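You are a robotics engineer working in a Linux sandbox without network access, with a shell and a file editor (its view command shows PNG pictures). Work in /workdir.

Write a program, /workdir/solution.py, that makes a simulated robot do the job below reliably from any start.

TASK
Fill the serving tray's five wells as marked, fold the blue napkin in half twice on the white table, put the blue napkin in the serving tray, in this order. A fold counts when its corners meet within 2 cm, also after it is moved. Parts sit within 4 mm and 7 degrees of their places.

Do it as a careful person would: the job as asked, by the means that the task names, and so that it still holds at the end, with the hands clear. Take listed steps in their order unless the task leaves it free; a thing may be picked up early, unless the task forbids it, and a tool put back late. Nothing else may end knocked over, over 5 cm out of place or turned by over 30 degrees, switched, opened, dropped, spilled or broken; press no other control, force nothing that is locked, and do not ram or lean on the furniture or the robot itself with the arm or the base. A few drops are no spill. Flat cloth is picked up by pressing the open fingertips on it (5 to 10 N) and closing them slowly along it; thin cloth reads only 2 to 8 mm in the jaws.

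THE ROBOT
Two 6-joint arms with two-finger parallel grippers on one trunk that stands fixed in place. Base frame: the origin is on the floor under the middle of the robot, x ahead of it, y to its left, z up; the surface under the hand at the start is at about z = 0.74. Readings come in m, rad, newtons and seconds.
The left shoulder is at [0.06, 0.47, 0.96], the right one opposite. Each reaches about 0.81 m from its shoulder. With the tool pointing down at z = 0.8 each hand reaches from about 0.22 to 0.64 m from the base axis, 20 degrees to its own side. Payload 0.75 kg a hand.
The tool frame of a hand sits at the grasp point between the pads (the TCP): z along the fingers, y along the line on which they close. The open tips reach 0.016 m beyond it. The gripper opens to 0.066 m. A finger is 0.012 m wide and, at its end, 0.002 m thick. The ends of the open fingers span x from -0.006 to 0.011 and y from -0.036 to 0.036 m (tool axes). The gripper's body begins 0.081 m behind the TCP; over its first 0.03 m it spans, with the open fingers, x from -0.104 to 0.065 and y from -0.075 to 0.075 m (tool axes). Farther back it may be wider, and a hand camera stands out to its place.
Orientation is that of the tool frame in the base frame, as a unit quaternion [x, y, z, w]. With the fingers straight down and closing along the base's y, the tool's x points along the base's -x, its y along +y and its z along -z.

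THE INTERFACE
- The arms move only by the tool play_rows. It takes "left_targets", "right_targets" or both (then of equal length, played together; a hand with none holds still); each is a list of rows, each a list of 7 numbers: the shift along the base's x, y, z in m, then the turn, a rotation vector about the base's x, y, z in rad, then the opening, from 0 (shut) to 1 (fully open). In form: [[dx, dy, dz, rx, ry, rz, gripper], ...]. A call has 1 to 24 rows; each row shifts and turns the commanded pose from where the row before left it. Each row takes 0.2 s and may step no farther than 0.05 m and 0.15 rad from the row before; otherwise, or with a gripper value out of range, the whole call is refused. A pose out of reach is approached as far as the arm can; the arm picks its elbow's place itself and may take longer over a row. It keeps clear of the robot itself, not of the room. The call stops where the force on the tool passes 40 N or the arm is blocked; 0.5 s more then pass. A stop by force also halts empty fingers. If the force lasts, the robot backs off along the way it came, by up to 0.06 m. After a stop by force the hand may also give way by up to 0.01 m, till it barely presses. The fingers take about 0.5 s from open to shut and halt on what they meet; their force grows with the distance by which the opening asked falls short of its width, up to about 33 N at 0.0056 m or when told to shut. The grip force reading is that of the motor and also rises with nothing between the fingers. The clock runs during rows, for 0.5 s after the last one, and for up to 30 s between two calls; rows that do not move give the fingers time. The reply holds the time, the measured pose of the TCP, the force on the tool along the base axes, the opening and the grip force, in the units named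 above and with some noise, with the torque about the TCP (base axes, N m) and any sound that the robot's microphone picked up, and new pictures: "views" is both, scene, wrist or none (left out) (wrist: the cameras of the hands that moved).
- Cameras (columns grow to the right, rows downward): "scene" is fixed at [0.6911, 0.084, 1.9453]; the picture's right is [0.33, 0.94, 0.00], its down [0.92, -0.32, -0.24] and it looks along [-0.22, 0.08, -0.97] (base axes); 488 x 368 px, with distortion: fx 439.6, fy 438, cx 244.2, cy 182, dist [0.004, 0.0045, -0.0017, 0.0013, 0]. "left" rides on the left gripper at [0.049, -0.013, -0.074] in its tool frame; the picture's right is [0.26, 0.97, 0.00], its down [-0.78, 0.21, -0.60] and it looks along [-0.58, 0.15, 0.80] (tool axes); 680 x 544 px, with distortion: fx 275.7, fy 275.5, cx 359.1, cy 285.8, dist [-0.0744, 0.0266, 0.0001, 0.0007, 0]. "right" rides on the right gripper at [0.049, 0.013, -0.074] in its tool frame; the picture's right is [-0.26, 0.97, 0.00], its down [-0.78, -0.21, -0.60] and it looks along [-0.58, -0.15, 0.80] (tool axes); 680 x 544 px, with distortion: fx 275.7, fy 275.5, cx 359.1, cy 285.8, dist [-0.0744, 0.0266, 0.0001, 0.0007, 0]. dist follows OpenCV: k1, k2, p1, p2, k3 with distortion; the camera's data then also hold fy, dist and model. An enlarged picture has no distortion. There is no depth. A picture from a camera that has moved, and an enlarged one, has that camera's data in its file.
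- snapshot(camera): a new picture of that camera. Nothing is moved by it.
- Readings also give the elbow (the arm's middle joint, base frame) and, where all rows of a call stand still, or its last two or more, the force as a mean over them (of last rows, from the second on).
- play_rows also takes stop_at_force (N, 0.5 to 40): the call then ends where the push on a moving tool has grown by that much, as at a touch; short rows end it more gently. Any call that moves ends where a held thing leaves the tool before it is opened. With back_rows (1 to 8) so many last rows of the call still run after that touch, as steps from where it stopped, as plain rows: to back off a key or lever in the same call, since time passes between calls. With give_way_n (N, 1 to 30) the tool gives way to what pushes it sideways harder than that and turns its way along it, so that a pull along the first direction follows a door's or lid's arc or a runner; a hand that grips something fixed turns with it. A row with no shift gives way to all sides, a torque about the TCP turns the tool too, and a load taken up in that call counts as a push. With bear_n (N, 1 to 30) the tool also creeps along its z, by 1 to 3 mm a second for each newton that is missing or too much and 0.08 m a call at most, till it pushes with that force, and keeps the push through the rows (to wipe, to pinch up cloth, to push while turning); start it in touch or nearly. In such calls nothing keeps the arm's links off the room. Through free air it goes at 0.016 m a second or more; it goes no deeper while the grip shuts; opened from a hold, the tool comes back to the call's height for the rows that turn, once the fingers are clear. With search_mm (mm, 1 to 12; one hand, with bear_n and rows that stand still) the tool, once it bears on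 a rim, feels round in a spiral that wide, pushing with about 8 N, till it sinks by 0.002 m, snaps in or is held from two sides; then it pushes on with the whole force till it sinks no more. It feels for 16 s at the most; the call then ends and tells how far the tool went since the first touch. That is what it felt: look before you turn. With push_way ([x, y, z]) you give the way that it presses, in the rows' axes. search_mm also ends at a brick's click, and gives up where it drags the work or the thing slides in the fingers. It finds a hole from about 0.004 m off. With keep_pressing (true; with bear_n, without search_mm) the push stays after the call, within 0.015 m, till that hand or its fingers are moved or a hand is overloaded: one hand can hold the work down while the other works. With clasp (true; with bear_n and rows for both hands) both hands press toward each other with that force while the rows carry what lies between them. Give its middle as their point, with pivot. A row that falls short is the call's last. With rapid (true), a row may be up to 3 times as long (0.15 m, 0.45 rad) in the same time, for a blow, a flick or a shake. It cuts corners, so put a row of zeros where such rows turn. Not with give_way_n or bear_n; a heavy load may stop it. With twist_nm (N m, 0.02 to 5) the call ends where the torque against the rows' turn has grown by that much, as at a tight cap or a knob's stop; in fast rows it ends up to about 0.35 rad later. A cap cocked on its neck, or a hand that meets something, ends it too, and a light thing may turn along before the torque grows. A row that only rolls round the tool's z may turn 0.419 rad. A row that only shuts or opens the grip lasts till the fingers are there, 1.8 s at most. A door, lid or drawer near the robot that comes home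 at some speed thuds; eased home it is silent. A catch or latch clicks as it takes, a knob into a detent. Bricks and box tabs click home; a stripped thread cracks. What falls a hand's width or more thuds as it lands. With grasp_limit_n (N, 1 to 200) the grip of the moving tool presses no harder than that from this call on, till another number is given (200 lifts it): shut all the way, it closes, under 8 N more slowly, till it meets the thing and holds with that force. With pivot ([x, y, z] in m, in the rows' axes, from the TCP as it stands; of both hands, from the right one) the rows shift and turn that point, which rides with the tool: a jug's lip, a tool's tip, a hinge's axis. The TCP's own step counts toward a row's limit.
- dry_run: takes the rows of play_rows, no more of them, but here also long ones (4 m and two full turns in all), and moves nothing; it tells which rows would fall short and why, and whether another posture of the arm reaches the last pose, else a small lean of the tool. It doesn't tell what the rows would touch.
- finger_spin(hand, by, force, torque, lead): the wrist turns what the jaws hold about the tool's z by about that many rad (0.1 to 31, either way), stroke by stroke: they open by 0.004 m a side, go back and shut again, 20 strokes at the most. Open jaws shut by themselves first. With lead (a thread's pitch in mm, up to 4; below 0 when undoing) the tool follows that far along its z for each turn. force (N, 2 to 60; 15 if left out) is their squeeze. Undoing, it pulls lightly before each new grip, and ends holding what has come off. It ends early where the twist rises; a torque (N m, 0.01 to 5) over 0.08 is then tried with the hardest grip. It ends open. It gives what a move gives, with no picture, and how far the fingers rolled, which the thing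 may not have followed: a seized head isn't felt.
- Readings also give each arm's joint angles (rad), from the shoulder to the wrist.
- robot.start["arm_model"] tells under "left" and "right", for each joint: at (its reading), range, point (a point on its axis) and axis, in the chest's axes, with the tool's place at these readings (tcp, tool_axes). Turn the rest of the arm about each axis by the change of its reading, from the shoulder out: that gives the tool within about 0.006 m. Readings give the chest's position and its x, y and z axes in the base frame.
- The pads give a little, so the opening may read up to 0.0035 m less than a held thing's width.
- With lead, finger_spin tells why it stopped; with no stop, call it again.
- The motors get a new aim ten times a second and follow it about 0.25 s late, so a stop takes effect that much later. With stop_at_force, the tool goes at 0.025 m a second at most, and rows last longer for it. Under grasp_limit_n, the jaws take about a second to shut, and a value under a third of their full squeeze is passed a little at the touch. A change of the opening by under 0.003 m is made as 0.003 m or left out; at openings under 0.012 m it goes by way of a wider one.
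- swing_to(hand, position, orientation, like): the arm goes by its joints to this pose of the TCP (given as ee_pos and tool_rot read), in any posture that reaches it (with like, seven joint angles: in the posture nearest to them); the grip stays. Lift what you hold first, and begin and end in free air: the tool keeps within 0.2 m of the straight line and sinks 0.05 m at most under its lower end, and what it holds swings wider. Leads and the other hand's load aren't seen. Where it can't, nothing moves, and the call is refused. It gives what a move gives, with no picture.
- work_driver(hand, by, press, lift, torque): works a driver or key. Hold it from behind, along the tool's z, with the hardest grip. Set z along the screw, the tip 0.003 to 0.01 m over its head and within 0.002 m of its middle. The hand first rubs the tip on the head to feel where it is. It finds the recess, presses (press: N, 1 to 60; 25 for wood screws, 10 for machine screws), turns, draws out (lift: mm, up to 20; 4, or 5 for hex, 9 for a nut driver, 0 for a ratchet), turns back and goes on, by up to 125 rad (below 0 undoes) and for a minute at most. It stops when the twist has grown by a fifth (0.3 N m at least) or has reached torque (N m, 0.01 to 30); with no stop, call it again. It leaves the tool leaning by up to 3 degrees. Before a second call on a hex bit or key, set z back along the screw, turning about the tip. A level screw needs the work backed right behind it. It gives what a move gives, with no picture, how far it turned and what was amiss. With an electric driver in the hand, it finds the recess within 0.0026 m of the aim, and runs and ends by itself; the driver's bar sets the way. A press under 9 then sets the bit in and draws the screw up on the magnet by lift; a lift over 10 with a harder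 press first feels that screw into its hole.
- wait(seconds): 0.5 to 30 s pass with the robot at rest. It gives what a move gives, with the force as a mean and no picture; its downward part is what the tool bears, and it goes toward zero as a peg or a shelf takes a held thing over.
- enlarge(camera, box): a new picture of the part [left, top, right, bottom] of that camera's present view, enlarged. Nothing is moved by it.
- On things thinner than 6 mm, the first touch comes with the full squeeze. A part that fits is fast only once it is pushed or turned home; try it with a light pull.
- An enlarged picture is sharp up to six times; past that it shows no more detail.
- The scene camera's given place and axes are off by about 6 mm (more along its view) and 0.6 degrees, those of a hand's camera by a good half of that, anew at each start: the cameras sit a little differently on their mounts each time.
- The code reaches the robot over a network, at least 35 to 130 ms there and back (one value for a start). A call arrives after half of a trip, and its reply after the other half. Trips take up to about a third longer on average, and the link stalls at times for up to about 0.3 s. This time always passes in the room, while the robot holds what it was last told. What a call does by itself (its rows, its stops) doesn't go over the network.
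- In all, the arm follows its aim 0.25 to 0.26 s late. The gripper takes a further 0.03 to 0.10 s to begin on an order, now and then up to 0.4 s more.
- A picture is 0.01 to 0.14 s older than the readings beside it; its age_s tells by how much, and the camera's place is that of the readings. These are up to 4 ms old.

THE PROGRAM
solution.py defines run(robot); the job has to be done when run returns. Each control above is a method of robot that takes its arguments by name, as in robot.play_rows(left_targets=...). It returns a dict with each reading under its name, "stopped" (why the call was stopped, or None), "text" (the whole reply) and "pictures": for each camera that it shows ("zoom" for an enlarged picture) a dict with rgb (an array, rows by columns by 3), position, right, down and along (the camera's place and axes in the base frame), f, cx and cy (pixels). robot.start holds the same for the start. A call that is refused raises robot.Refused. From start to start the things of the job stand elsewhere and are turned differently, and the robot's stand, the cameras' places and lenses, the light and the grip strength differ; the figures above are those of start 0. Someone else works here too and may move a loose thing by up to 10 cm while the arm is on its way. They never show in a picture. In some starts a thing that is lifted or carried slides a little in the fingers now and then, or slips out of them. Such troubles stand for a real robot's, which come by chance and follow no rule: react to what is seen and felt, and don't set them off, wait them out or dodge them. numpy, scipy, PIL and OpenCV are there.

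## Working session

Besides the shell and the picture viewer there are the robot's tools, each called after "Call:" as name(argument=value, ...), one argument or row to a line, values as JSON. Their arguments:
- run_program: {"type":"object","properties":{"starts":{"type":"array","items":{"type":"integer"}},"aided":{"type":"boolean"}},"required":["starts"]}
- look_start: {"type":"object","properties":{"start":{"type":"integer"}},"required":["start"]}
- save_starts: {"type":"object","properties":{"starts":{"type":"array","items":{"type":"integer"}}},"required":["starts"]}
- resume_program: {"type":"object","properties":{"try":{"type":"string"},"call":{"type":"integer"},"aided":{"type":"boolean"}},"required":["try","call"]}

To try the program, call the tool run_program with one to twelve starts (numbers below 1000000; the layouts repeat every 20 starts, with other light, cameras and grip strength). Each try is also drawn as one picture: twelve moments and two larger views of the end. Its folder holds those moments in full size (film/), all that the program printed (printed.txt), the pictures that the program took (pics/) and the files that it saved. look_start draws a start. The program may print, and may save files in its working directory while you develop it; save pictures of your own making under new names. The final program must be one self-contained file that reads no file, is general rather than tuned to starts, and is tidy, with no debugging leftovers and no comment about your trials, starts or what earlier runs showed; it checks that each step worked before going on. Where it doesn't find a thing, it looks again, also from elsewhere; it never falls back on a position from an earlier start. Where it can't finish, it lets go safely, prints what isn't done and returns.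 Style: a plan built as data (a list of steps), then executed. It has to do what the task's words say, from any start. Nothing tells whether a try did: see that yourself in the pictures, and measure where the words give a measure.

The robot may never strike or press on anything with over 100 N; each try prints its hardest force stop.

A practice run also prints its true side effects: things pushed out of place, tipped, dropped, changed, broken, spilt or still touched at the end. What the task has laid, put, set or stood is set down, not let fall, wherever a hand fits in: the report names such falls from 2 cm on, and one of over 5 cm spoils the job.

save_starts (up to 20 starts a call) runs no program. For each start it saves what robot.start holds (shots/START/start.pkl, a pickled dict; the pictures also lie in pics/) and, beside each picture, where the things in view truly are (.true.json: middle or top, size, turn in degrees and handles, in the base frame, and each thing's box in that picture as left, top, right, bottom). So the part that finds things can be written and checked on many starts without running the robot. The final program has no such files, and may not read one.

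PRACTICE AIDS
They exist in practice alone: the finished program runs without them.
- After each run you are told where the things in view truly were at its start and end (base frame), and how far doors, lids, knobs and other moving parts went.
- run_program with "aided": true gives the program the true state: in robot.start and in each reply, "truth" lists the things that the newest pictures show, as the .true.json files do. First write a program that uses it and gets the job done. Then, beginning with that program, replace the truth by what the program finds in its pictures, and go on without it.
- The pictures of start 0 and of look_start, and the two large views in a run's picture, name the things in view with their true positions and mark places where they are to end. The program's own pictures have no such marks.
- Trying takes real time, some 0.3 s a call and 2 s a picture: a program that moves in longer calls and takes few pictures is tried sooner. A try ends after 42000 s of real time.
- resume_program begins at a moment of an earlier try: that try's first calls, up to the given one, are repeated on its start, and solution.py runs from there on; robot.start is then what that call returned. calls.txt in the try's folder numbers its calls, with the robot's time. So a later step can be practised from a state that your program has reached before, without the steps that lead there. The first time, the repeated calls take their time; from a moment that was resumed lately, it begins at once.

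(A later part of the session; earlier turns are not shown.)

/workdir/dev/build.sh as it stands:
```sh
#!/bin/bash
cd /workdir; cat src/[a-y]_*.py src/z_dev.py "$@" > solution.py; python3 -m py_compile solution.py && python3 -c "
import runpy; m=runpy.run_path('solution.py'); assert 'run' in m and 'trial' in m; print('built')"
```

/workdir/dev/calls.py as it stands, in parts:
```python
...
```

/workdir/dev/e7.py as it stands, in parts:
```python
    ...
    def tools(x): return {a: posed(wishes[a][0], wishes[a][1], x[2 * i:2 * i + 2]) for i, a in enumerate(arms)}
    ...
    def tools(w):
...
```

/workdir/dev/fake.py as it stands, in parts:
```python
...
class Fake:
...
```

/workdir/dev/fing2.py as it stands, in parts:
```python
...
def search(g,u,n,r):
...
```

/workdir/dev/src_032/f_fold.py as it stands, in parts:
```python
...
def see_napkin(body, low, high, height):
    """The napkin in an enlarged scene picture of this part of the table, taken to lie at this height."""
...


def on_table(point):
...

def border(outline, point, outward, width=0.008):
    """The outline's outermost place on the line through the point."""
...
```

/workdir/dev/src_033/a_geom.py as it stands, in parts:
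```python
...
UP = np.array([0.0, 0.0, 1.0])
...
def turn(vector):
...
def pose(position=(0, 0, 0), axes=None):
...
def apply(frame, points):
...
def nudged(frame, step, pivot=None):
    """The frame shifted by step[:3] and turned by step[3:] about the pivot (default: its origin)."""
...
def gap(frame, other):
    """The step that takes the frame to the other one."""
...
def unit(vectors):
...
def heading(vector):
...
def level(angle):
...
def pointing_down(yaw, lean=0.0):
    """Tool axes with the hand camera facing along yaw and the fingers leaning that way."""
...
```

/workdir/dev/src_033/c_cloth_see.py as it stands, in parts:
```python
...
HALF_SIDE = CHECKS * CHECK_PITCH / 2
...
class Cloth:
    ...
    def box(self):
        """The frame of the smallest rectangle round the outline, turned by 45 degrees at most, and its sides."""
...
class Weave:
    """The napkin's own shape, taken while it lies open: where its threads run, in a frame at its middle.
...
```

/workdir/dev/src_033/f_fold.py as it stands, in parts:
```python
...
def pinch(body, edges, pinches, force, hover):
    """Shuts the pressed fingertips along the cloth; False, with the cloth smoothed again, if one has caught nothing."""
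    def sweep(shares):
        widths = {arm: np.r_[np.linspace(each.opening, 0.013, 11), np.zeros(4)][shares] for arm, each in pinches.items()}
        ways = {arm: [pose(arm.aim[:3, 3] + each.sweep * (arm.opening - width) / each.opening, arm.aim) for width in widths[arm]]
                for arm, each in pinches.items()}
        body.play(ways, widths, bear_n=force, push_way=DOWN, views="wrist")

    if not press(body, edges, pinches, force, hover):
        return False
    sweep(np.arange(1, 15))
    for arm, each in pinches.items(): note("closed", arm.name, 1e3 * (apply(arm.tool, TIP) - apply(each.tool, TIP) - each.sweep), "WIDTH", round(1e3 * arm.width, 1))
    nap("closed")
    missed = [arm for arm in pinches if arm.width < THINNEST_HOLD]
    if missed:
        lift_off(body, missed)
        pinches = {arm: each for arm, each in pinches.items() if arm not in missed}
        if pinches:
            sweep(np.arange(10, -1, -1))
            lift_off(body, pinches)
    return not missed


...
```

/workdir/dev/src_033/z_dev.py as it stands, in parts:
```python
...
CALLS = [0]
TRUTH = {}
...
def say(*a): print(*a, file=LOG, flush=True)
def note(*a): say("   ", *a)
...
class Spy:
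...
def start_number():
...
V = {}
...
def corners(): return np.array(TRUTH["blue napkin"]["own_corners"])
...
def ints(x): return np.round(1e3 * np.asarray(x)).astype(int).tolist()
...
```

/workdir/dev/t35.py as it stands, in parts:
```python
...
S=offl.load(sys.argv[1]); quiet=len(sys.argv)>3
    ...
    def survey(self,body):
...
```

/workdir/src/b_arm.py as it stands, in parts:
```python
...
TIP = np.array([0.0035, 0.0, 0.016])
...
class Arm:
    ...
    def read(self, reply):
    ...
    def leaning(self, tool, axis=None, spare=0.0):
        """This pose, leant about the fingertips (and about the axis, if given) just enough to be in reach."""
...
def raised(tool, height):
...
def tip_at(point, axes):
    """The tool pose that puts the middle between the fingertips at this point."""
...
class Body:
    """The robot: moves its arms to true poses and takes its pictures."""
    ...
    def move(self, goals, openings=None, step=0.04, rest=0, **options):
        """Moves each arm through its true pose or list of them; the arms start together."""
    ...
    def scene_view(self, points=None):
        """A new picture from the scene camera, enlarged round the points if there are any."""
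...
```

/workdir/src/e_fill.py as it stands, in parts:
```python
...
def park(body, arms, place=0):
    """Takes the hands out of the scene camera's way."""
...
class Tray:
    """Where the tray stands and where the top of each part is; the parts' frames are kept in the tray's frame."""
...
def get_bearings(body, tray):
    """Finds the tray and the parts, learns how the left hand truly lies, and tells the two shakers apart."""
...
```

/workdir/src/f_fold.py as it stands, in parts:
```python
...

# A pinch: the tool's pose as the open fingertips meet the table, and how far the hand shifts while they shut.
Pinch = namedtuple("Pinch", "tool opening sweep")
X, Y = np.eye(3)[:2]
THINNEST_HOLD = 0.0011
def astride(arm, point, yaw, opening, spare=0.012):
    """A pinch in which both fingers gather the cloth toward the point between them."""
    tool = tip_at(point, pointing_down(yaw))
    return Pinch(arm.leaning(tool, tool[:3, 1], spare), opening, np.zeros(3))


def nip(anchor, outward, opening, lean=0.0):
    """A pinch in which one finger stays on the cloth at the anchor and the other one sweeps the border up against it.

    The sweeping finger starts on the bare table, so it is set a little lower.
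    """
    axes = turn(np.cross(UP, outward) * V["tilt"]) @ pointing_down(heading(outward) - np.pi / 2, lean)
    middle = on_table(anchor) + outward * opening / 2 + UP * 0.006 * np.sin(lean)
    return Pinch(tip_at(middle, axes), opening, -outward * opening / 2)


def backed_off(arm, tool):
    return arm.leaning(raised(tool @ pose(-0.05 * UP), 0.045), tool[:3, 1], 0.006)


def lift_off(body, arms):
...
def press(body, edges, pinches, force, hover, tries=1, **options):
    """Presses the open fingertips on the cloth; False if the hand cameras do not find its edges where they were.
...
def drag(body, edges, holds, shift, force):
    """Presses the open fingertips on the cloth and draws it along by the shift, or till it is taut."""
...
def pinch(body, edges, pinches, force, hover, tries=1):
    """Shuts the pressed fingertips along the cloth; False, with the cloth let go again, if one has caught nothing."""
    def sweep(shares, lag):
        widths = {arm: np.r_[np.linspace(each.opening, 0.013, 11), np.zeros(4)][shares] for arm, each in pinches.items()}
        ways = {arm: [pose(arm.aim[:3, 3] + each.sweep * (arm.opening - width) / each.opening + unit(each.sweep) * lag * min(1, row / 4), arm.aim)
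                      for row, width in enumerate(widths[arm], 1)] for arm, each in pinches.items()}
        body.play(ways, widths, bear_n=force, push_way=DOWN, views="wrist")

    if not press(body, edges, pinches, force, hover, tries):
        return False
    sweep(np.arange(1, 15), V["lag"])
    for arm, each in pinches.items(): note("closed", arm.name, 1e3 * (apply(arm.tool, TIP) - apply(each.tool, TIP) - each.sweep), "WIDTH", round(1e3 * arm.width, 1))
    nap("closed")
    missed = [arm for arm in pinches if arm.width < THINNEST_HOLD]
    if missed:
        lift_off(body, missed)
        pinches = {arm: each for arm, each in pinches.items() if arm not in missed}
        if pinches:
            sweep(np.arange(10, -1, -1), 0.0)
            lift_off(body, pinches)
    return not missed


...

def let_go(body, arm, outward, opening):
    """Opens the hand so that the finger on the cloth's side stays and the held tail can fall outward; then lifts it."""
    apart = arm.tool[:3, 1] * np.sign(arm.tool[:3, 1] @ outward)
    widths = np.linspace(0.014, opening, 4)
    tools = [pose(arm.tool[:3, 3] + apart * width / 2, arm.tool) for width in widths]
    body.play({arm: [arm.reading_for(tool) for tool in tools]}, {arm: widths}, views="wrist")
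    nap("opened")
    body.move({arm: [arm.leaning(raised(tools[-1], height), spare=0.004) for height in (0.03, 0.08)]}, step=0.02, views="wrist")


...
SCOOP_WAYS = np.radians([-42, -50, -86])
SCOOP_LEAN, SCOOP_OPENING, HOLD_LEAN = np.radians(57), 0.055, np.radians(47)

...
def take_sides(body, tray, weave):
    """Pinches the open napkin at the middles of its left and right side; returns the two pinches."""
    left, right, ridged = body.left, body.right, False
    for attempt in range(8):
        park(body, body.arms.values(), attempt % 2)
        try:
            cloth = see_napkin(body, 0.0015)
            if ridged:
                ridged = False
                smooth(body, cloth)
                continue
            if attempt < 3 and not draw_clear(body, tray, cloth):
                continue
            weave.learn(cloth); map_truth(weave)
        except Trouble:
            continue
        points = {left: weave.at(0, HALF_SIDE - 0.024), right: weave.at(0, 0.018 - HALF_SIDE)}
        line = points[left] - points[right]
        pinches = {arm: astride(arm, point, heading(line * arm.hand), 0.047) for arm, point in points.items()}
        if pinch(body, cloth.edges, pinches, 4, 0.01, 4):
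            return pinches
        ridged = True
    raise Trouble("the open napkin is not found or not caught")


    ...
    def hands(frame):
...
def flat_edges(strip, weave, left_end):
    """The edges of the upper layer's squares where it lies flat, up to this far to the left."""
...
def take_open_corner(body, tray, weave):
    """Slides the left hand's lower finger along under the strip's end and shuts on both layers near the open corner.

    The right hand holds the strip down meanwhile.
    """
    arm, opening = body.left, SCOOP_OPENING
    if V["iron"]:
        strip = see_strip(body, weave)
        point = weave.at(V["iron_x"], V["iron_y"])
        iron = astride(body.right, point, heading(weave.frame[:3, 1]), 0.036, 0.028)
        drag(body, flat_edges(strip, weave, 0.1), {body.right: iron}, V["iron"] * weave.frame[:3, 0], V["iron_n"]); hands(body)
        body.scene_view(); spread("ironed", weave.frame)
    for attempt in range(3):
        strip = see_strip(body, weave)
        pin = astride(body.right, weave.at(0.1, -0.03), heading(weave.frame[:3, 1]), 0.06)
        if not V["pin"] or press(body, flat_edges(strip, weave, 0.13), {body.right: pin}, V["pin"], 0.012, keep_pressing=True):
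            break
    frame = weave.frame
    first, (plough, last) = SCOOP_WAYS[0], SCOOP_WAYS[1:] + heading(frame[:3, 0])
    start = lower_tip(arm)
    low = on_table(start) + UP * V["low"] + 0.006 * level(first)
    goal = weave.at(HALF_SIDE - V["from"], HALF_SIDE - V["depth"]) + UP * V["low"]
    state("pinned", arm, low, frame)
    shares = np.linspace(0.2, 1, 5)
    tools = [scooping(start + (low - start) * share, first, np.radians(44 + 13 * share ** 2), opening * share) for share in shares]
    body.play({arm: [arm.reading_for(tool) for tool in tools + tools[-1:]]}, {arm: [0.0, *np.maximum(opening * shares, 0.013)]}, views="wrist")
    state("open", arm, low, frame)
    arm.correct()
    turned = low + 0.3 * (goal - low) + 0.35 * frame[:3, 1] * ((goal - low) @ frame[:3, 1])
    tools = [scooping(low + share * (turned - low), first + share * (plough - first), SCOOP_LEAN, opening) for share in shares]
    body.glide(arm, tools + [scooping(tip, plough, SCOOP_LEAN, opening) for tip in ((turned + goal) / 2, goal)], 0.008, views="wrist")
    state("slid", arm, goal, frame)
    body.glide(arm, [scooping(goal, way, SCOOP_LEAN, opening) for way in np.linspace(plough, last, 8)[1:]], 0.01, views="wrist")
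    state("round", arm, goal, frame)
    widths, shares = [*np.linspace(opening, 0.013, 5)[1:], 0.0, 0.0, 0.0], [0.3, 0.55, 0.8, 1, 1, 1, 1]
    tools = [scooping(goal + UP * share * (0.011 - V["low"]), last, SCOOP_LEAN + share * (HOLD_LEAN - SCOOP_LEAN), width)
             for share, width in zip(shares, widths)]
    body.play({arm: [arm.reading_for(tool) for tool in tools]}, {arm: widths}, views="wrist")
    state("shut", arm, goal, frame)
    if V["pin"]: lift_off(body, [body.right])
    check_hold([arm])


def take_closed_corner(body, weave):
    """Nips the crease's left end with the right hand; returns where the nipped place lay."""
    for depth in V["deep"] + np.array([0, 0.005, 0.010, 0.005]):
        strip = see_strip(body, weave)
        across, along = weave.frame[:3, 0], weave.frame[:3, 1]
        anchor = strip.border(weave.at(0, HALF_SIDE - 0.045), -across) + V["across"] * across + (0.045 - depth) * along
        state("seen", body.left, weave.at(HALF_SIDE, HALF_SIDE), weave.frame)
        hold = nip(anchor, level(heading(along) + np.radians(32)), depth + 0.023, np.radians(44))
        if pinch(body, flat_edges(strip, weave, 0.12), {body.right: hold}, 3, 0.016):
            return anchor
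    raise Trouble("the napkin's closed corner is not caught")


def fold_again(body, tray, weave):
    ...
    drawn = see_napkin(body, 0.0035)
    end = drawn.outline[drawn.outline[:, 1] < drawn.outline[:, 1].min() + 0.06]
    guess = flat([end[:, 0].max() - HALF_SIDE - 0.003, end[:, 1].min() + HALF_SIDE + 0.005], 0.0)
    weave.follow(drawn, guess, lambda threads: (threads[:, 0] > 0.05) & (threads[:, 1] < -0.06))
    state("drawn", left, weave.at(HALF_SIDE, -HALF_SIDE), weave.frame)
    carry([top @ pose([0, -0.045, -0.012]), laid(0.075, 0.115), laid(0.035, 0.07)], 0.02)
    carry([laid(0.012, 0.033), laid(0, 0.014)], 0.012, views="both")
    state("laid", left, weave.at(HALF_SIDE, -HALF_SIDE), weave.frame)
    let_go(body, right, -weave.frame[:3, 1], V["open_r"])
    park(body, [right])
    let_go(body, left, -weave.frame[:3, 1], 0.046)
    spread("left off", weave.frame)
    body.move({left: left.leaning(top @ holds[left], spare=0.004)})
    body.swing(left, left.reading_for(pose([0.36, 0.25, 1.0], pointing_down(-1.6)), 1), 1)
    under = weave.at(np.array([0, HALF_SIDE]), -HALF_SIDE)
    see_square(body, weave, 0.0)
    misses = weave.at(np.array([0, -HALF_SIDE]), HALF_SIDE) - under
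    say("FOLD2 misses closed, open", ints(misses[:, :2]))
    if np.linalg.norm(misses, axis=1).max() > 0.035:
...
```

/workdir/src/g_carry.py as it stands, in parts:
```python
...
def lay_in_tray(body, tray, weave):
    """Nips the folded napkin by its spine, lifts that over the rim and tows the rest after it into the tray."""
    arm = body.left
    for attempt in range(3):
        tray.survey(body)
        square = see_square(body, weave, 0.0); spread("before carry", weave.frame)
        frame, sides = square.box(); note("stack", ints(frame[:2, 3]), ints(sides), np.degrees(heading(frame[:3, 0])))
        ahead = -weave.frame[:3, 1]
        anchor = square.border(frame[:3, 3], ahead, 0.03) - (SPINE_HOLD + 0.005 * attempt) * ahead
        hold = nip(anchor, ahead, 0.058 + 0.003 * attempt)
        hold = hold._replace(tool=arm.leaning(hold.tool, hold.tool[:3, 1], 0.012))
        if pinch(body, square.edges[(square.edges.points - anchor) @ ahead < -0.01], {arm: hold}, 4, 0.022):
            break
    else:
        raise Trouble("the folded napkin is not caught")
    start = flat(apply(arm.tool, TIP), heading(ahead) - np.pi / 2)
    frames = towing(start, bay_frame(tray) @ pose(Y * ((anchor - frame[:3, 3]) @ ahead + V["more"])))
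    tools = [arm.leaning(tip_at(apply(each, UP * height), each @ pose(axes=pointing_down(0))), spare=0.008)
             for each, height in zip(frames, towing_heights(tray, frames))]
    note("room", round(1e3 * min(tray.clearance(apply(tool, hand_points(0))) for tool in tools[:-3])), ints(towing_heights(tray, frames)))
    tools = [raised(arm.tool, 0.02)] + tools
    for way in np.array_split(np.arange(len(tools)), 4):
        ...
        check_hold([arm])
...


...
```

```bash
cd /workdir; python3 dev/pic2.py 4 470 036:0:left:186,188,189,190 036:7:left:149,151,152,153 036:19:left:137,139,140,141 036:9:left:138,140,141,142
```

```text
(no output)
```

View /workdir/dev/t.png

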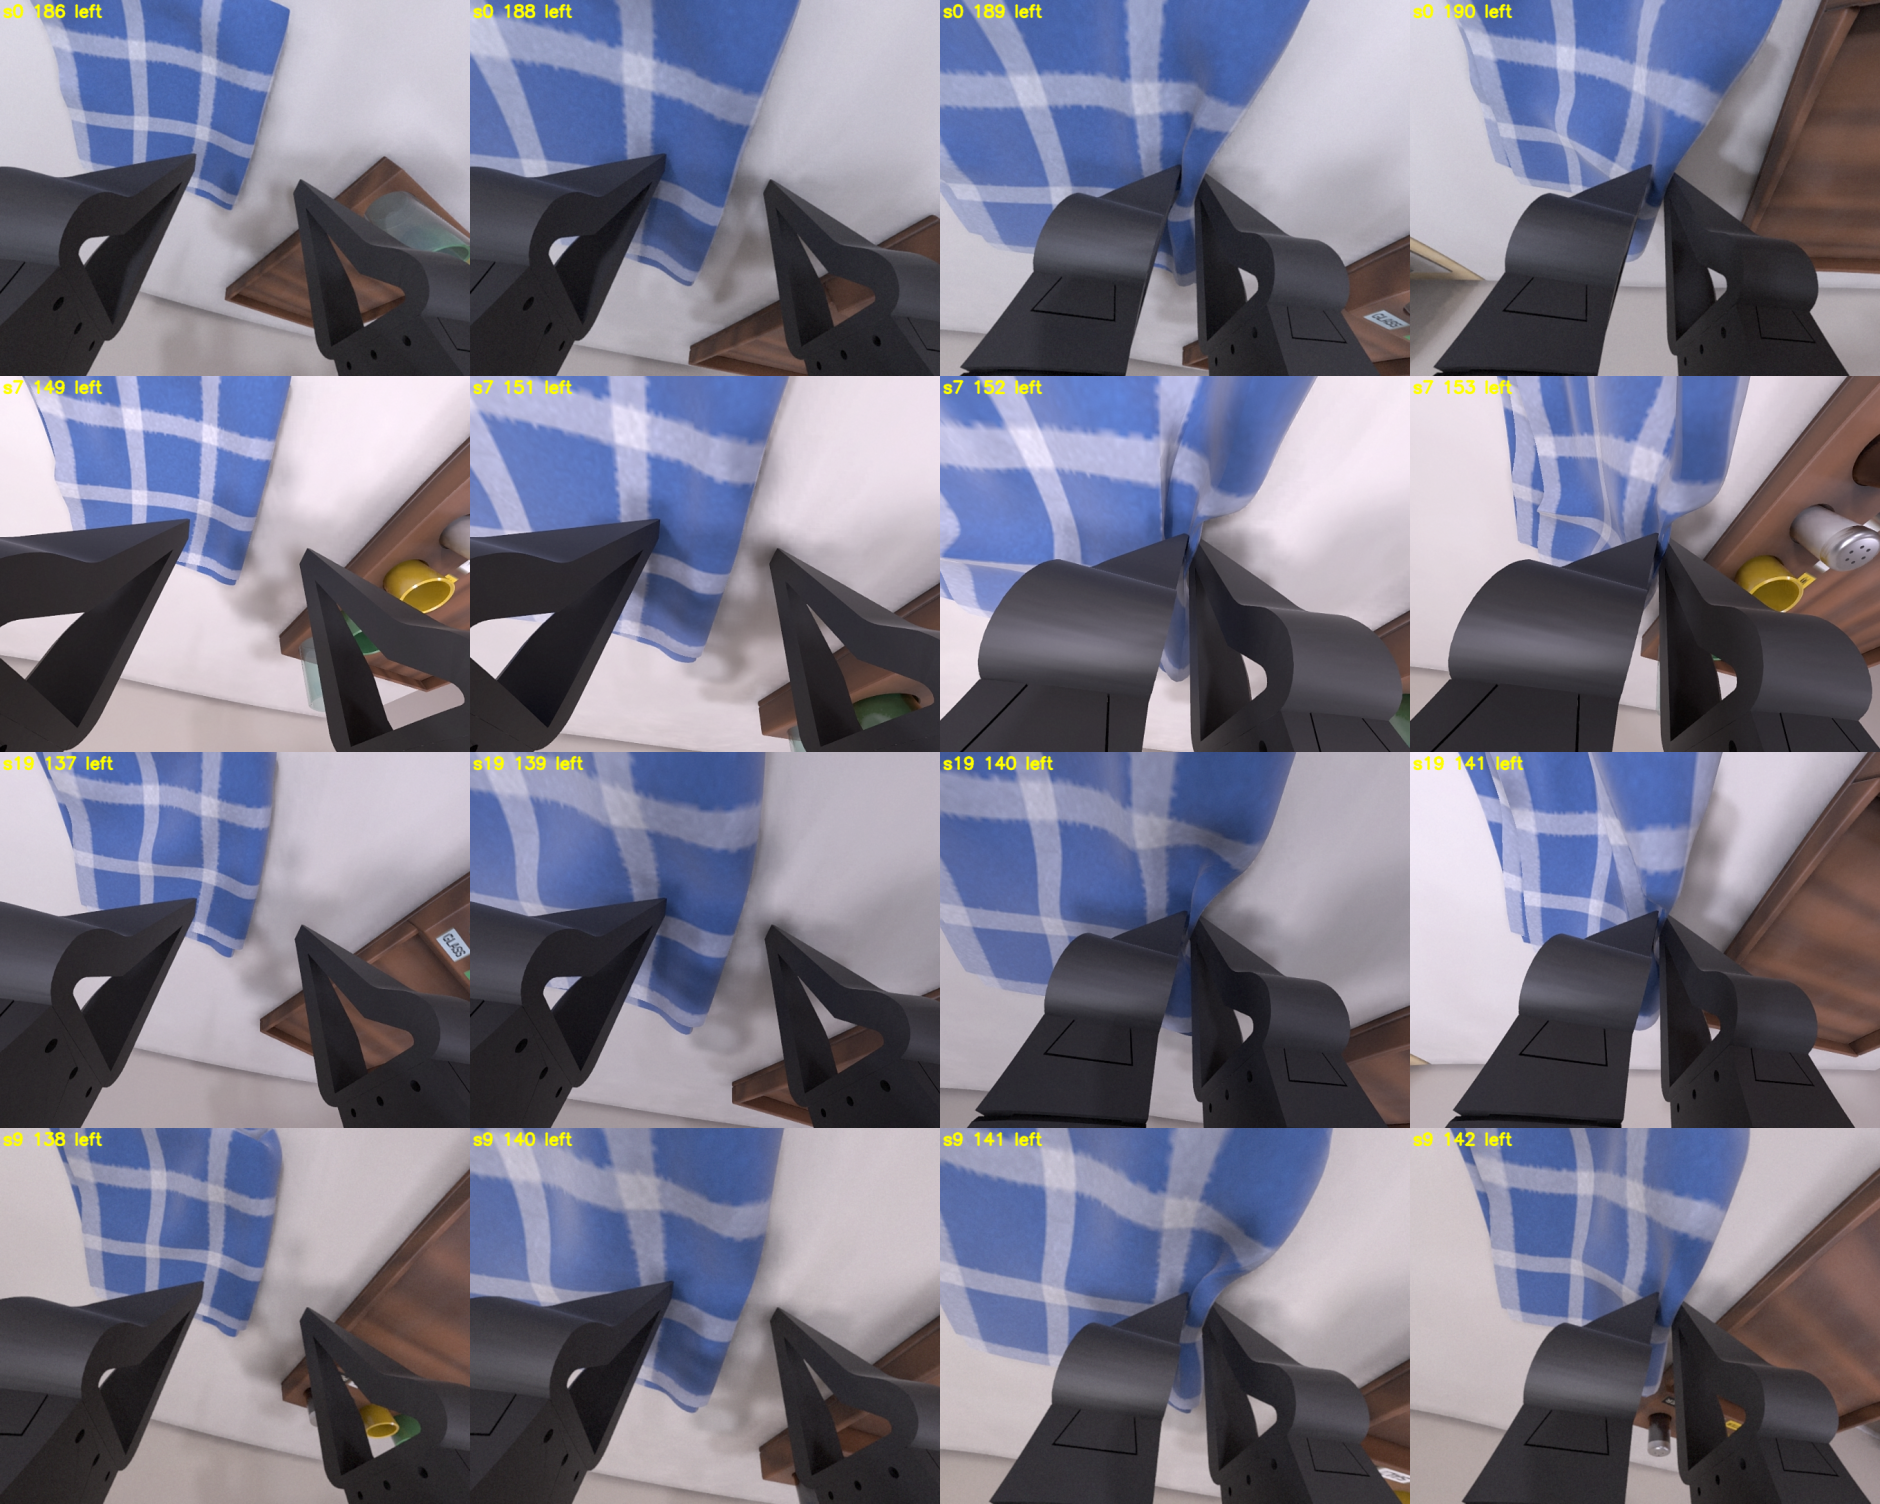

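```bash
cd /workdir; python3 - <<'E'
import re,glob,numpy as np
np.set_printoptions(precision=1,suppress=True)
for run in ('033','036'):
    rows=[]
    for d in sorted(glob.glob(f'runs/{run}_start*'),key=lambda x:int(x.split('start')[-1])):
        t=open(d+'/log.txt').read(); r={}
        for tag in ('SPREAD fold1','AT shut','SPREAD left off','SPREAD before carry','SPREAD END'):
            m=re.search(tag+r'.*?(\[\[.*?\]\])',t)
            if m: r[tag]=np.array(eval(m.group(1)))[:,:2]
        o=d.split('start')[-1].ljust(3)
        for tag,c in r.items():
            s=-1 if tag in('SPREAD before carry','SPREAD END') else 1
            c=c*s
            o+=f' {tag.split()[-1]}: L{c[3]-c[0]} R{c[2]-c[1]}'+(f' mid{(c[0]+c[3]-c[1]-c[2])//2}' if tag.split()[-1] in('off','carry','END') else '')
        print(o)
E
grep -h "held\|FOLD2" runs/036_start*/log.txt | grep -v "tool\|two sides" | tr '\n' ' '
```

```text
0   fold1: L[-17  -4] R[-2 -4] shut: L[-11  -7] R[-1 -3] off: L[-11  -2] R[-2 -2] mid[ -5 -15] carry: L[-10  -1] R[-2 -2] mid[ -6 -15] END: L[-12  -2] R[-2  0] mid[-8 -4]
1   fold1: L[-11  -3] R[ 2 -6] shut: L[-8 -6] R[ 3 -5] off: L[-9 -2] R[ 2 -4] mid[  1 -16] carry: L[-9 -1] R[ 2 -4] mid[ -1 -17] END: L[-14  -5] R[ 2 -2] mid[0 0]
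3   fold1: L[-13  -6] R[ 0 -4] shut: L[-11  -5] R[-1 -4] off: L[-9 -1] R[ 0 -2] mid[  3 -10] carry: L[-10   0] R[-2 -2] mid[  3 -10] END: L[-7  1] R[-2  0] mid[ 5 14]
4   fold1: L[-12  -6] R[22 -6] shut: L[-12  -1] R[17 -8]
6   fold1: L[ 16 -20] R[  0 -22] shut: L[ 17 -15] R[ -1 -22] off: L[22 14] R[  2 -22] mid[-19 -31] carry: L[20 16] R[  2 -22] mid[-17 -32] END: L[15 10] R[  0 -16] mid[-17 -15]
7   fold1: L[-14  -3] R[ 2 -4] shut: L[-12  -4] R[ 2 -3] off: L[-11  -4] R[ 0 -4] mid[ 0 -4] carry: L[-11  -4] R[ 0 -4] mid[ 0 -4]
9   fold1: L[-17  -1] R[ 0 -2] shut: L[-11  -2] R[2 0] off: L[-11  -3] R[2 0] mid[  4 -18] carry: L[-12  -3] R[2 0] mid[  4 -18] END: L[-22 -15] R[2 0] mid[7 2]
10  fold1: L[-15  -4] R[-2 -4] shut: L[-10  -6] R[-2 -3] off: L[-12  -3] R[-2 -4] mid[  1 -12] carry: L[-13  -1] R[-2 -4] mid[ -1 -12] END: L[-15  -7] R[-2  0] mid[-2  1]
14  fold1: L[-11  -7] R[-2 -6] shut: L[-7 -8] R[ 0 -6] off: L[-6  0] R[ 0 -6] mid[-1 -4] carry: L[-6  0] R[ 0 -6] mid[-1 -4]
17  fold1: L[-20  -5] R[-2 -4] shut: L[-19 -10] R[-1 -4] off: L[-13  -4] R[-2 -2] mid[ -7 -23] carry: L[-14  -2] R[-2 -2] mid[ -9 -22] END: L[-16 -17] R[-2 -2] mid[ -8 -10]
18  fold1: L[-14  -5] R[-2 -4] shut: L[-12  -6] R[-2 -4] off: L[-13   0] R[-2 -2] mid[ 4 -9] carry: L[-12   0] R[-2 -2] mid[ 4 -9] END: L[-15  -7] R[-2  0] mid[0 2]
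19  fold1: L[-9 -7] R[ 0 -6] shut: L[-6 -8] R[ 0 -6] off: L[-6  0] R[ 0 -4] mid[-6 -9] carry: L[-6  0] R[ 0 -4] mid[-6 -9] END: L[-12  -9] R[-2  0] mid[-2 -2]
0   fold1: L[-14  -4] R[-2 -6] shut: L[-11 -10] R[ 0 -4] off: L[-13  -4] R[ 0 -4] mid[  4 -11] carry: L[-14  -1] R[-2 -4] mid[  3 -12] END: L[-32 -25] R[-2 -2] mid[12  3]
1   fold1: L[-11  -5] R[ 0 -6] shut: L[-7 -9] R[ 1 -6] off: L[-8 -1] R[ 2 -6] mid[  1 -13] carry: L[-9 -1] R[ 0 -6] mid[ -1 -13] END: L[-14  -6] R[ 0 -2] mid[ 1 -1]
3   fold1: L[-21  -5] R[ 2 -4] shut: L[-16  -6] R[ 2 -4] off: L[-12  -1] R[ 0 -4] mid[-2 -5] carry: L[-12  -1] R[ 0 -4] mid[-2 -5] END: L[-9  5] R[ 0 -8] mid[ 1 -7]
4   fold1: L[-14  -4] R[ 0 -6] shut: L[-11  -7] R[ 1 -5] off: L[-11  -7] R[ 0 -6] mid[ 0 -9] carry: L[-13  -6] R[ 0 -6] mid[-1 -9] END: L[-14 -13] R[ 0 -2] mid[ 3 -2]
6   fold1: L[-12  -5] R[ 0 -4] shut: L[-7 -5] R[-1 -4]
7   fold1: L[-14  -2] R[ 0 -4] shut: L[-12  -3] R[ 0 -2] off: L[-13  -4] R[ 0 -2] mid[ 4 -2] carry: L[-14  -3] R[ 0 -2] mid[ 4 -3] END: L[-42 -29] R[-2  2] mid[13 14]
9   fold1: L[-12  -4] R[ 0 -4] shut: L[-10  -5] R[ 0 -3] off: L[-11  -5] R[ 0 -2] mid[-2 -8] carry: L[-11  -5] R[ 0 -2] mid[-2 -8] END: L[-13 -12] R[ 0 -2] mid[ 1 -1]
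10  fold1: L[-11  -5] R[-2 -4] shut: L[-10  -7] R[-1 -3] off: L[ -7 -91] R[ 0 -4] mid[ 2 29]
14  fold1: L[-20  -4] R[-4 -4] shut: L[-10 -13] R[-3 -4] off: L[-13  -3] R[-2 -4] mid[ 0 -3] carry: L[-13  -1] R[-2 -4] mid[ 0 -3] END: L[-12   2] R[-2  0] mid[ 4 -2]
17  fold1: L[-15  -5] R[-2 -6] shut: L[-11  -8] R[-1 -5] off: L[ -8 -92] R[ 0 -4] mid[ 0 22]
18  fold1: L[-13  -5] R[-4 -2] shut: L[-14  -5] R[-2 -4] off: L[-13  -1] R[-2 -2] mid[6 1] carry: L[-13  -1] R[-2 -2] mid[6 1] END: L[-13   1] R[-2  0] mid[9 5]
19  fold1: L[-14  -5] R[ 2 -4] shut: L[-10  -7] R[ 2 -4] off: L[-12  -7] R[ 2 -4] mid[-5 -8] carry: L[-12  -7] R[ 2 -4] mid[-5 -8] END: L[-35 -30] R[ 0 -2] mid[8 7]
    held [45, 27, -9] FOLD2 misses closed, open [[23, -21], [22, -5]]     held [43, 29, -11] FOLD2 misses closed, open [[12, -7], [13, 3]]     held [43, 29, -10]     held [42, 27, -10] FOLD2 misses closed, open [[12, 6], [14, 3]]     held [45, 29, -11]     held [56, 30, -10] FOLD2 misses closed, open [[9, 13], [13, 1]]     held [45, 29, -10] FOLD2 misses closed, open [[0, 14], [5, -2]]     held [43, 28, -9] FOLD2 misses closed, open [[8, 8], [11, 0]]     held [48, 30, -11] FOLD2 misses closed, open [[12, -4], [13, 5]]     held [50, 29, -9]     held [46, 31, -11] FOLD2 misses closed, open [[14, 5], [17, 4]]     held [43, 29, -9] FOLD2 misses closed, open [[5, 8], [9, 0]] 
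```

```bash
cd /workdir; cp -r src dev/src_036; python3 - <<'E'
import re
p='src/f_fold.py'; s=open(p).read()
def rep(a,b,n=1):
    global s
    assert s.count(a)>=1,a
    s=s.replace(a,b)
rep('''# A pinch: the tool's pose as the open fingertips meet the table, and how far the hand shifts while they shut.
Pinch = namedtuple("Pinch", "tool opening sweep")
''','''# A pinch: the tool's pose and opening as the fingertips meet the table, and its pose at each width while they shut.
Pinch = namedtuple("Pinch", "tool opening at")
''')
rep('''    tool = tip_at(point, pointing_down(yaw))
    return Pinch(arm.leaning(tool, tool[:3, 1], spare), opening, np.zeros(3))
''','''    tool = tip_at(point, pointing_down(yaw))
    tool = arm.leaning(tool, tool[:3, 1], spare)
    return Pinch(tool, opening, lambda width: tool)
''')
a=s.index('def nip('); b=s.index('def backed_off')
s=s[:a]+'''def nip(anchor, outward, opening, axes, tilt, lag):
    """A pinch in which one finger stays on the cloth at the anchor and the other one sweeps the border up against it.

    The hand tilts, so that the sweeping finger keeps to the bare table.
    """
    def at(width):
        tilted = turn(np.cross(UP, outward) * tilt(max(width, 0.013)))
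        sweeper = on_table(anchor) + outward * (width - lag * min(1, (opening - width) / 0.018)) + UP * 0.006 * abs(axes[2, 0])
        return tip_at(sweeper - tilted @ outward * width / 2, tilted @ axes[:3, :3])

    return Pinch(at(opening), opening, at)


'''+s[b:]
rep('''    def sweep(shares, lag):
        widths = {arm: np.r_[np.linspace(each.opening, 0.013, 11), np.zeros(4)][shares] for arm, each in pinches.items()}
        ways = {arm: [pose(arm.aim[:3, 3] + each.sweep * (arm.opening - width) / each.opening + unit(each.sweep) * lag * min(1, row / 4), arm.aim)
                      for row, width in enumerate(widths[arm], 1)] for arm, each in pinches.items()}
''','''    def sweep(shares):
        widths = {arm: np.r_[np.linspace(each.opening, 0.013, 11), np.zeros(4)][shares] for arm, each in pinches.items()}
        ways = {arm: [nudged(arm.aim, gap(each.at(arm.opening), each.at(width))) for width in widths[arm]] for arm, each in pinches.items()}
''')
rep('sweep(np.arange(1, 15), V["lag"])','sweep(np.arange(1, 15))')
rep('sweep(np.arange(10, -1, -1), 0.0)','sweep(np.arange(10, -1, -1))')
rep('1e3 * (apply(arm.tool, TIP) - apply(each.tool, TIP) - each.sweep), "WIDTH"','1e3 * (apply(arm.tool, TIP) - apply(each.at(0), TIP)), np.degrees(gap(each.at(0), arm.tool)[3:]), "WIDTH"')
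rep('''def let_go(body, arm, outward, opening):
    """Opens the hand so that the finger on the cloth's side stays and the held tail can fall outward; then lifts it."""
''','''def let_go(body, arm, outward, opening, way_off=((0, 0.03), (0, 0.08))):
    """Opens the hand so that the finger on the cloth's side stays and the held tail can fall outward.

    Then the hand leaves by these steps outward and up.
    """
''')
rep('''    body.move({arm: [arm.leaning(raised(tools[-1], height), spare=0.004) for height in (0.03, 0.08)]}, step=0.02, views="wrist")
''','''    body.move({arm: [arm.leaning(pose(out * outward + height * UP) @ tools[-1], spare=0.004) for out, height in way_off]}, step=0.015, views="wrist")
''')
rep('points = {left: weave.at(0, HALF_SIDE - 0.024), right: weave.at(0, 0.018 - HALF_SIDE)}','points = {left: weave.at(-0.0028, HALF_SIDE - 0.024), right: weave.at(-0.0028, 0.018 - HALF_SIDE)}')
a=s.index('    if V["iron"]:'); b=s.index('    for attempt in range(3):\n        strip = see_strip')
s=s[:a]+s[b:]
rep('if not V["pin"] or press(body, flat_edges(strip, weave, 0.13), {body.right: pin}, V["pin"], 0.012, keep_pressing=True):','if press(body, flat_edges(strip, weave, 0.13), {body.right: pin}, 3, 0.012, keep_pressing=True):')
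rep('    if V["pin"]: lift_off(body, [body.right])','    lift_off(body, [body.right])')
rep('UP * V["low"]','UP * SCOOP_HEIGHT'); rep('(0.011 - V["low"])','(0.011 - SCOOP_HEIGHT)')
rep('HALF_SIDE - V["from"], HALF_SIDE - V["depth"]','HALF_SIDE - 0.042, HALF_SIDE - 0.023')
rep('SCOOP_LEAN, SCOOP_OPENING, HOLD_LEAN = np.radians(57), 0.055, np.radians(47)','SCOOP_LEAN, SCOOP_OPENING, SCOOP_HEIGHT, HOLD_LEAN = np.radians(57), 0.055, 0.005, np.radians(47)')
rep('''    for depth in V["deep"] + np.array([0, 0.005, 0.010, 0.005]):''','''    arm = body.right
    for depth in (0.027, 0.032, 0.037, 0.032, 0.04):''')
rep('V["across"] * across','0.018 * across')
rep('''        hold = nip(anchor, level(heading(along) + np.radians(32)), depth + 0.023, np.radians(44))
        if pinch(body, flat_edges(strip, weave, 0.12), {body.right: hold}, 3, 0.016):
            return anchor
''','''        outward = level(heading(along) + np.radians(32))
        hold = nip(anchor, outward, depth + 0.023, pointing_down(heading(outward) - np.pi / 2, np.radians(44)), V["rtilt"], V["rlag"])
        if pinch(body, flat_edges(strip, weave, 0.12), {arm: hold}, 3, 0.016):
            hands(body)
            body.move({arm: tip_at(anchor + 0.004 * across + 0.04 * UP, hold.tool)}, step=0.015, rest=1, views="wrist")
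            note("test lift", round(1e3 * arm.width, 1))
            if arm.width > THINNEST_HOLD:
                return anchor
''')
rep('V["open_r"]','0.044')
rep('''    let_go(body, left, -weave.frame[:3, 1], 0.046)''','''    let_go(body, left, -weave.frame[:3, 1], 0.046, ((0.012, 0.01), (0.03, 0.016), (0.045, 0.03), (0.045, 0.08)))''')
open(p,'w').write(s)
p='src/g_carry.py'; s=open(p).read()
rep('''        hold = nip(anchor, ahead, 0.058 + 0.003 * attempt)
        hold = hold._replace(tool=arm.leaning(hold.tool, hold.tool[:3, 1], 0.012))
''','''        hold = nip(anchor, ahead, 0.058 + 0.003 * attempt, astride(arm, anchor, heading(ahead) - np.pi / 2, 0).tool, V["tilt"], V["lag"])
''')
open(p,'w').write(s)
E
cat > dev/e19.py <<'E'
STARTS = [0, 1, 3, 4, 6, 7, 9, 10, 14, 17, 18, 19]
def rel(axes):
    c = corners(); return 1e3 * ((c - c[1:3].mean(0)) @ axes)[:, :2]
def trial(robot):
    s = start_number(); body = Body(Spy(robot)); k = STARTS.index(s % 20); tray = Tray(); weave = Weave()
    V.update({"tail": 0.038, "rtilt": [lambda w: 0.0018 / w, lambda w: np.radians(6)][k % 2], "rlag": 0.004})
    get_bearings(body, tray)
    for step in (fold_once, take_open_corner, fold_again):
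        say("STEP", step.__name__, CALLS[0]); step(body, tray, weave)
    L, R = body.left, body.right
    tilts = {"3": lambda w: np.radians(3), "prog": lambda w: 0.003 / w, "9": lambda w: np.radians(9)}
    kinds = [(t, p) for t in tilts for p in (0, 1)]
    for n in range(6):
        t, pinned = kinds[(k + n) % 6]
        for look in range(2):
            park(body, [L, R]); square = see_napkin(body, 0.007); frame, sides = square.box(); ahead = frame[:3, 1]
            spine = square.border(frame[:3, 3], ahead, 0.03); c0 = rel(frame[:3, :3])
            if look or spine[1] < 0.095: break
            drag(body, square.edges, {R: astride(R, spine - 0.13 * ahead, heading(ahead), 0.062)}, -0.09 * ahead, 8)
            body.scene_view(); say("DRAGBACK", (rel(frame[:3, :3]) - c0).round().astype(int).tolist(), "moved", ints(corners()[1]))
        anchor = spine - 0.04 * ahead
        if pinned:
            pin = astride(R, spine - 0.135 * ahead, heading(ahead), 0.06)
            pin = pin._replace(tool=tip_at(spine - 0.135 * ahead, pointing_down(heading(ahead), np.radians(35))))
            if not press(body, square.edges, {R: pin}, 5, 0.02, keep_pressing=True): say("no pin"); continue
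        hold = nip(anchor, ahead, 0.058, astride(L, anchor, heading(ahead) - np.pi / 2, 0).tool, tilts[t], 0.0 if pinned else 0.005)
        ok = pinch(body, square.edges[(square.edges.points - anchor) @ ahead < -0.01], {L: hold}, 4, 0.022)
        hands(body); w0 = L.width; c1 = rel(frame[:3, :3])
        if pinned: lift_off(body, [R]); park(body, [R])
        if not ok: say("TRIAL", t, pinned, "MISSED", (c1 - c0).round().astype(int).tolist()); continue
        tip = on_table(apply(L.tool, TIP)); axes = pointing_down(heading(ahead) - np.pi / 2)
        at = lambda y, z: L.leaning(tip_at(tip + y * ahead + z * UP, axes), spare=0.008)
        body.move({L: [raised(L.tool, 0.02), at(0.01, 0.045), at(0.03, 0.07)]}, step=0.02, rest=1, views="wrist"); w1 = L.width; c2 = rel(frame[:3, :3])
        body.move({L: [at(0.045, 0.04), at(0.06, 0.012)]}, step=0.02, rest=1)
        let_go(body, L, ahead, 0.04); c3 = rel(frame[:3, :3])
        say("TRIAL", t, pinned, "w", round(1e3 * w0, 1), round(1e3 * w1, 1), "was", c0[[0, 3]].round().astype(int).tolist(), *[(c - c0)[[0, 3]].round().astype(int).tolist() for c in (c1, c2, c3)], "top", TRUTH["blue napkin"]["top_z"], "call", CALLS[0])
    say("DONE")
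E
dev/build.sh dev/e19.py; cat dev/t35.py
```

```text
built
"""offline: cloth steps on the kinematic stand-in with a seated tray; usage t35.py EXTRA STARTS"""
import sys; sys.path.insert(0,'dev')
import numpy as np, offl, fake, util, synth
S=offl.load(sys.argv[1]); quiet=len(sys.argv)>3
S.Arm.take_bearings=lambda *a,**k: np.eye(4)
P=synth.picture; F=S.flat
real_see=S.see_napkin; real_plan=S.make_plan; real_end=S.crease_end
for n in map(int,sys.argv[2].split(',')):
    print('=====',n); T=util.truth(n); S.start_number=lambda:n; S.STARTS=[n]
    tr=[t for t in __import__('json').load(open(__import__('glob').glob(f'shots/{n}/pics/*scene.true.json')[0])) if t['name']=='serving tray'][0] if False else None
    row=[l for l in open('dev/layouts.txt').read().split('== ')[n+1].split('\n') if 'serving tray' in l][0]
    c=eval(row[row.index('['):row.index(']')+1]); yaw=np.radians(float(row.split()[-1]))
    oc=np.array(T['blue napkin']['own_corners']); f0=F(oc.mean(0),S.heading(oc[3]-oc[0]+oc[2]-oc[1]))
    st={'stage':0,'y':0.045,'drag':0}
    def survey(self,body):
        self.frame=F(c,yaw); self.tops={p:S.inverse(self.frame)@self.seat(p) for p in S.PARTS}; self.seated=set(S.PARTS); st['tray']=self; S.park(body,body.arms.values())
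    S.Tray.survey=survey
    def see(body,h):
        who=sys._getframe(1).f_code.co_name
        if who=='take_sides': pic=P(S.pose([0,-st['drag'],0])@f0); st["drag"]=0.06*(n in (0,4,6,17))
        elif who=='see_strip': pic=P(F((0.357,st['y']-0.14),0.01),(0,1))
        elif who=='fold_again': pic=P(F((0.357,0.10),0.0),(0,1),(-1,-0.03))
        elif sys._getframe(2).f_code.co_name=='check_tray': pic=P(S.bay_frame(st['tray'])@F((-0.09,0.09),np.pi)@S.pose([0,0,-0.74]),(-1,0),(0,1))
        else: pic=P(F((0.357,0.10),np.pi),(-1,0),(0,1))
        return S.Cloth(S.View(pic),0.74,((0.16,-0.42),(0.86,0.6)))
    S.see_napkin=see
    def end(a,t): st['y']=real_end(a,t); return st['y']
    S.crease_end=end
    S.make_plan=lambda:[S.Step('survey',lambda b,t:t.survey(b),())]+real_plan()[6:]
    f=fake.Fake(S,n,[None])
    def trace(b,r,p):
        a=b.left; room=st['tray'].clearance(S.apply(a.tool,np.r_[S.hand_points(a.width),a.wrist+S.grid(*[[-0.04,0,0.04]]*3)])) if 'tray' in st else 1
        if not quiet or room<0.012: print(f.n,round(r['t'],1),[(a.name[0],S.ints(S.apply(a.tool,S.TIP)),np.degrees(a.angles).round().astype(int).tolist()) for a in p],'room',round(1e3*room))
    S.trace=trace
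    S.say=(lambda *a: print(*a) if any(k in str(a) for k in ('left_y','draw clear','room','FINAL','FOLD2','TROUBLE','DONE')) else None) if quiet else print
    S.trial(f)
```

```bash
cd /workdir; python3 - <<'E'
p='dev/t35.py'; s=open(p).read()
s=s.replace("    f=fake.Fake(S,n,[None])","    S.get_bearings=lambda b,t:t.survey(b); S.TRUTH['blue napkin']=T['blue napkin']\n    f=fake.Fake(S,n,[None])")
s=s.replace("('left_y','draw clear','room','FINAL','FOLD2','TROUBLE','DONE')","('left_y','draw clear','room','FINAL','FOLD2','TROUBLE','DONE','hands','TRIAL')")
open(p,'w').write(s)
E
time python3 dev/t35.py dev/e19.py 0,1 q 2>&1 | cut -c1-170
```

```text
===== 0
    draw clear 0.03
    draw clear 0.0
    left_y -0.009999999999999974
    hands 59 [-117, -12, -7] [-114.  -37.  -10.] [-82.  28. 102.]
    hands 59 [-119, -1, 1] [-118.  -39.   -4.] [-82.  23. 105.]
    hands 61 [-119, -3, -1] [-127.  -54.   -3.] [-36.  51.  53.]
    hands 61 [-117, -1, -8] [-123.  -41.    3.] [-81.  23. 103.]
    hands 62 [-117, -3, -5] [-123.  -38.    5.] [-111.   23.  133.]
FOLD2 misses closed, open [[0, 1], [1, 1]]
    hands 492 [-208, -557, 246] [ 2. 66. 45.] [-0. 82.  7.]
TRIAL 3 0 w 2.0 2.0 was [[-178, 368], [182, 360]] [[0, 0], [0, 0]] [[0, 0], [0, 0]] [[0, 0], [0, 0]] top 0.742 call 64
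WARN call 76 {'hands': np.float64(0.045)}
WARN call 77 {'hands': np.float64(0.028)}
WARN call 78 {'hands': np.float64(0.032)}
WARN call 79 {'hands': np.float64(0.027)}
    hands 27 [0, -99, 0] [ 2. 65. 45.] [ 47.  37. -86.]
83 198.7 [('l', [449, 121, 758], [42, 47, 72, 0, 60, 42])] room 12
TRIAL 3 1 w 2.0 2.0 was [[-178, 368], [182, 360]] [[0, 0], [0, 0]] [[0, 0], [0, 0]] [[0, 0], [0, 0]] top 0.742 call 85
    hands 506 [-208, -557, 246] [12. 53. 36.] [-0. 82.  7.]
TRIAL prog 0 w 2.0 2.0 was [[-178, 368], [182, 360]] [[0, 0], [0, 0]] [[0, 0], [0, 0]] [[0, 0], [0, 0]] top 0.742 call 101
WARN call 113 {'hands': np.float64(0.045)}
WARN call 114 {'hands': np.float64(0.028)}
WARN call 115 {'hands': np.float64(0.032)}
WARN call 116 {'hands': np.float64(0.031)}
    hands 31 [0, -99, 0] [12. 52. 36.] [ 47.  37. -86.]
120 287.0 [('l', [449, 121, 758], [42, 47, 72, 0, 60, 42])] room 12
TRIAL prog 1 w 2.0 2.0 was [[-178, 368], [182, 360]] [[0, 0], [0, 0]] [[0, 0], [0, 0]] [[0, 0], [0, 0]] top 0.742 call 122
    hands 500 [-208, -557, 246] [ 8. 58. 41.] [-0. 82.  7.]
TRIAL 9 0 w 2.0 2.0 was [[-178, 368], [182, 360]] [[0, 0], [0, 0]] [[0, 0], [0, 0]] [[0, 0], [0, 0]] top 0.742 call 138
WARN call 151 {'hands': np.float64(0.037)}
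WARN call 152 {'hands': np.float64(0.041)}
WARN call 153 {'hands': np.float64(0.03)}
    hands 29 [0, -98, 0] [ 8. 57. 40.] [ 47.  37. -86.]
157 375.3 [('l', [449, 121, 758], [42, 47, 72, 0, 60, 42])] room 12
TRIAL 9 1 w 2.0 2.0 was [[-178, 368], [182, 360]] [[0, 0], [0, 0]] [[0, 0], [0, 0]] [[0, 0], [0, 0]] top 0.742 call 159
DONE
===== 1
    draw clear 0.0
    left_y 0.045
    hands 59 [-117, -12, -7] [-109.  -39.  -21.] [-67.  32.  87.]
    hands 56 [-118, 0, 7] [-113.  -40.  -14.] [-66.  27.  89.]
    hands 62 [-118, -4, -2] [-127.  -54.   -2.] [-36.  50.  53.]
    hands 61 [-117, -1, -8] [-123.  -41.    3.] [-82.  23. 104.]
    hands 61 [-117, -3, -5] [-123.  -38.    5.] [-112.   23.  135.]
FOLD2 misses closed, open [[0, 1], [1, 1]]
    hands 492 [-208, -557, 246] [ 2. 66. 45.] [-0. 82.  7.]
TRIAL 3 0 w 2.0 2.0 was [[-128, 388], [229, 330]] [[0, 0], [0, 0]] [[0, 0], [0, 0]] [[0, 0], [0, 0]] top 0.742 call 217
WARN call 70 {'hands': np.float64(0.045)}
WARN call 71 {'hands': np.float64(0.028)}
WARN call 72 {'hands': np.float64(0.032)}
WARN call 73 {'hands': np.float64(0.027)}
    hands 27 [0, -99, 0] [ 2. 65. 45.] [ 47.  37. -86.]
TRIAL 3 1 w 2.0 2.0 was [[-128, 388], [229, 330]] [[0, 0], [0, 0]] [[0, 0], [0, 0]] [[0, 0], [0, 0]] top 0.742 call 238
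    hands 506 [-208, -557, 246] [12. 53. 36.] [-0. 82.  7.]
TRIAL prog 0 w 2.0 2.0 was [[-128, 388], [229, 330]] [[0, 0], [0, 0]] [[0, 0], [0, 0]] [[0, 0], [0, 0]] top 0.742 call 254
WARN call 107 {'hands': np.float64(0.045)}
WARN call 108 {'hands': np.float64(0.028)}
WARN call 109 {'hands': np.float64(0.032)}
WARN call 110 {'hands': np.float64(0.031)}
    hands 31 [0, -99, 0] [12. 52. 36.] [ 47.  37. -86.]
TRIAL prog 1 w 2.0 2.0 was [[-128, 388], [229, 330]] [[0, 0], [0, 0]] [[0, 0], [0, 0]] [[0, 0], [0, 0]] top 0.742 call 275
    hands 500 [-208, -557, 246] [ 8. 58. 41.] [-0. 82.  7.]
TRIAL 9 0 w 2.0 2.0 was [[-128, 388], [229, 330]] [[0, 0], [0, 0]] [[0, 0], [0, 0]] [[0, 0], [0, 0]] top 0.742 call 291
WARN call 145 {'hands': np.float64(0.037)}
WARN call 146 {'hands': np.float64(0.041)}
WARN call 147 {'hands': np.float64(0.03)}
    hands 29 [0, -99, 0] [ 8. 57. 40.] [ 47.  37. -86.]
TRIAL 9 1 w 2.0 2.0 was [[-128, 388], [229, 330]] [[0, 0], [0, 0]] [[0, 0], [0, 0]] [[0, 0], [0, 0]] top 0.742 call 312
DONE
real	0m31.833s
user	0m31.544s
sys	0m0.615s
```

```bash
cd /workdir; sed -i 's/spine\[1\] < 0.095/spine[1] < 0.085/; s/tip_at(spine - 0.135 \* ahead, pointing_down(heading(ahead), np.radians(35)))/tip_at(spine - 0.14 * ahead + 0.004 * UP, pointing_down(heading(ahead), np.radians(42)))/' dev/e19.py; python3 dev/t35.py dev/e19.py 7 q 2>&1 | cut -c1-120 | grep -v WARN | tail -14; dev/build.sh dev/e19.py
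```

```text
FOLD2 misses closed, open [[0, 1], [1, 1]]
    hands 492 [-208, -557, 246] [ 2. 66. 45.] [-0. 82.  7.]
TRIAL 3 0 w 2.0 2.0 was [[-162, 375], [198, 350]] [[0, 0], [0, 0]] [[0, 0], [0, 0]] [[0, 0], [0, 0]] top 0.742 call 58
    hands 42 [0, -103, 0] [ 2. 65. 45.] [  64.   37. -103.]
TRIAL 3 1 w 2.0 2.0 was [[-162, 375], [198, 350]] [[0, 0], [0, 0]] [[0, 0], [0, 0]] [[0, 0], [0, 0]] top 0.742 call 79
    hands 506 [-208, -557, 246] [12. 53. 36.] [-0. 82.  7.]
TRIAL prog 0 w 2.0 2.0 was [[-162, 375], [198, 350]] [[0, 0], [0, 0]] [[0, 0], [0, 0]] [[0, 0], [0, 0]] top 0.742 call 9
    hands 51 [0, -103, 0] [12. 52. 36.] [  64.   37. -103.]
TRIAL prog 1 w 2.0 2.0 was [[-162, 375], [198, 350]] [[0, 0], [0, 0]] [[0, 0], [0, 0]] [[0, 0], [0, 0]] top 0.742 call 1
    hands 500 [-208, -557, 246] [ 8. 58. 41.] [-0. 82.  7.]
TRIAL 9 0 w 2.0 2.0 was [[-162, 375], [198, 350]] [[0, 0], [0, 0]] [[0, 0], [0, 0]] [[0, 0], [0, 0]] top 0.742 call 132
    hands 46 [0, -103, 0] [ 8. 57. 40.] [  64.   37. -103.]
TRIAL 9 1 w 2.0 2.0 was [[-162, 375], [198, 350]] [[0, 0], [0, 0]] [[0, 0], [0, 0]] [[0, 0], [0, 0]] top 0.742 call 153
DONE
built
```

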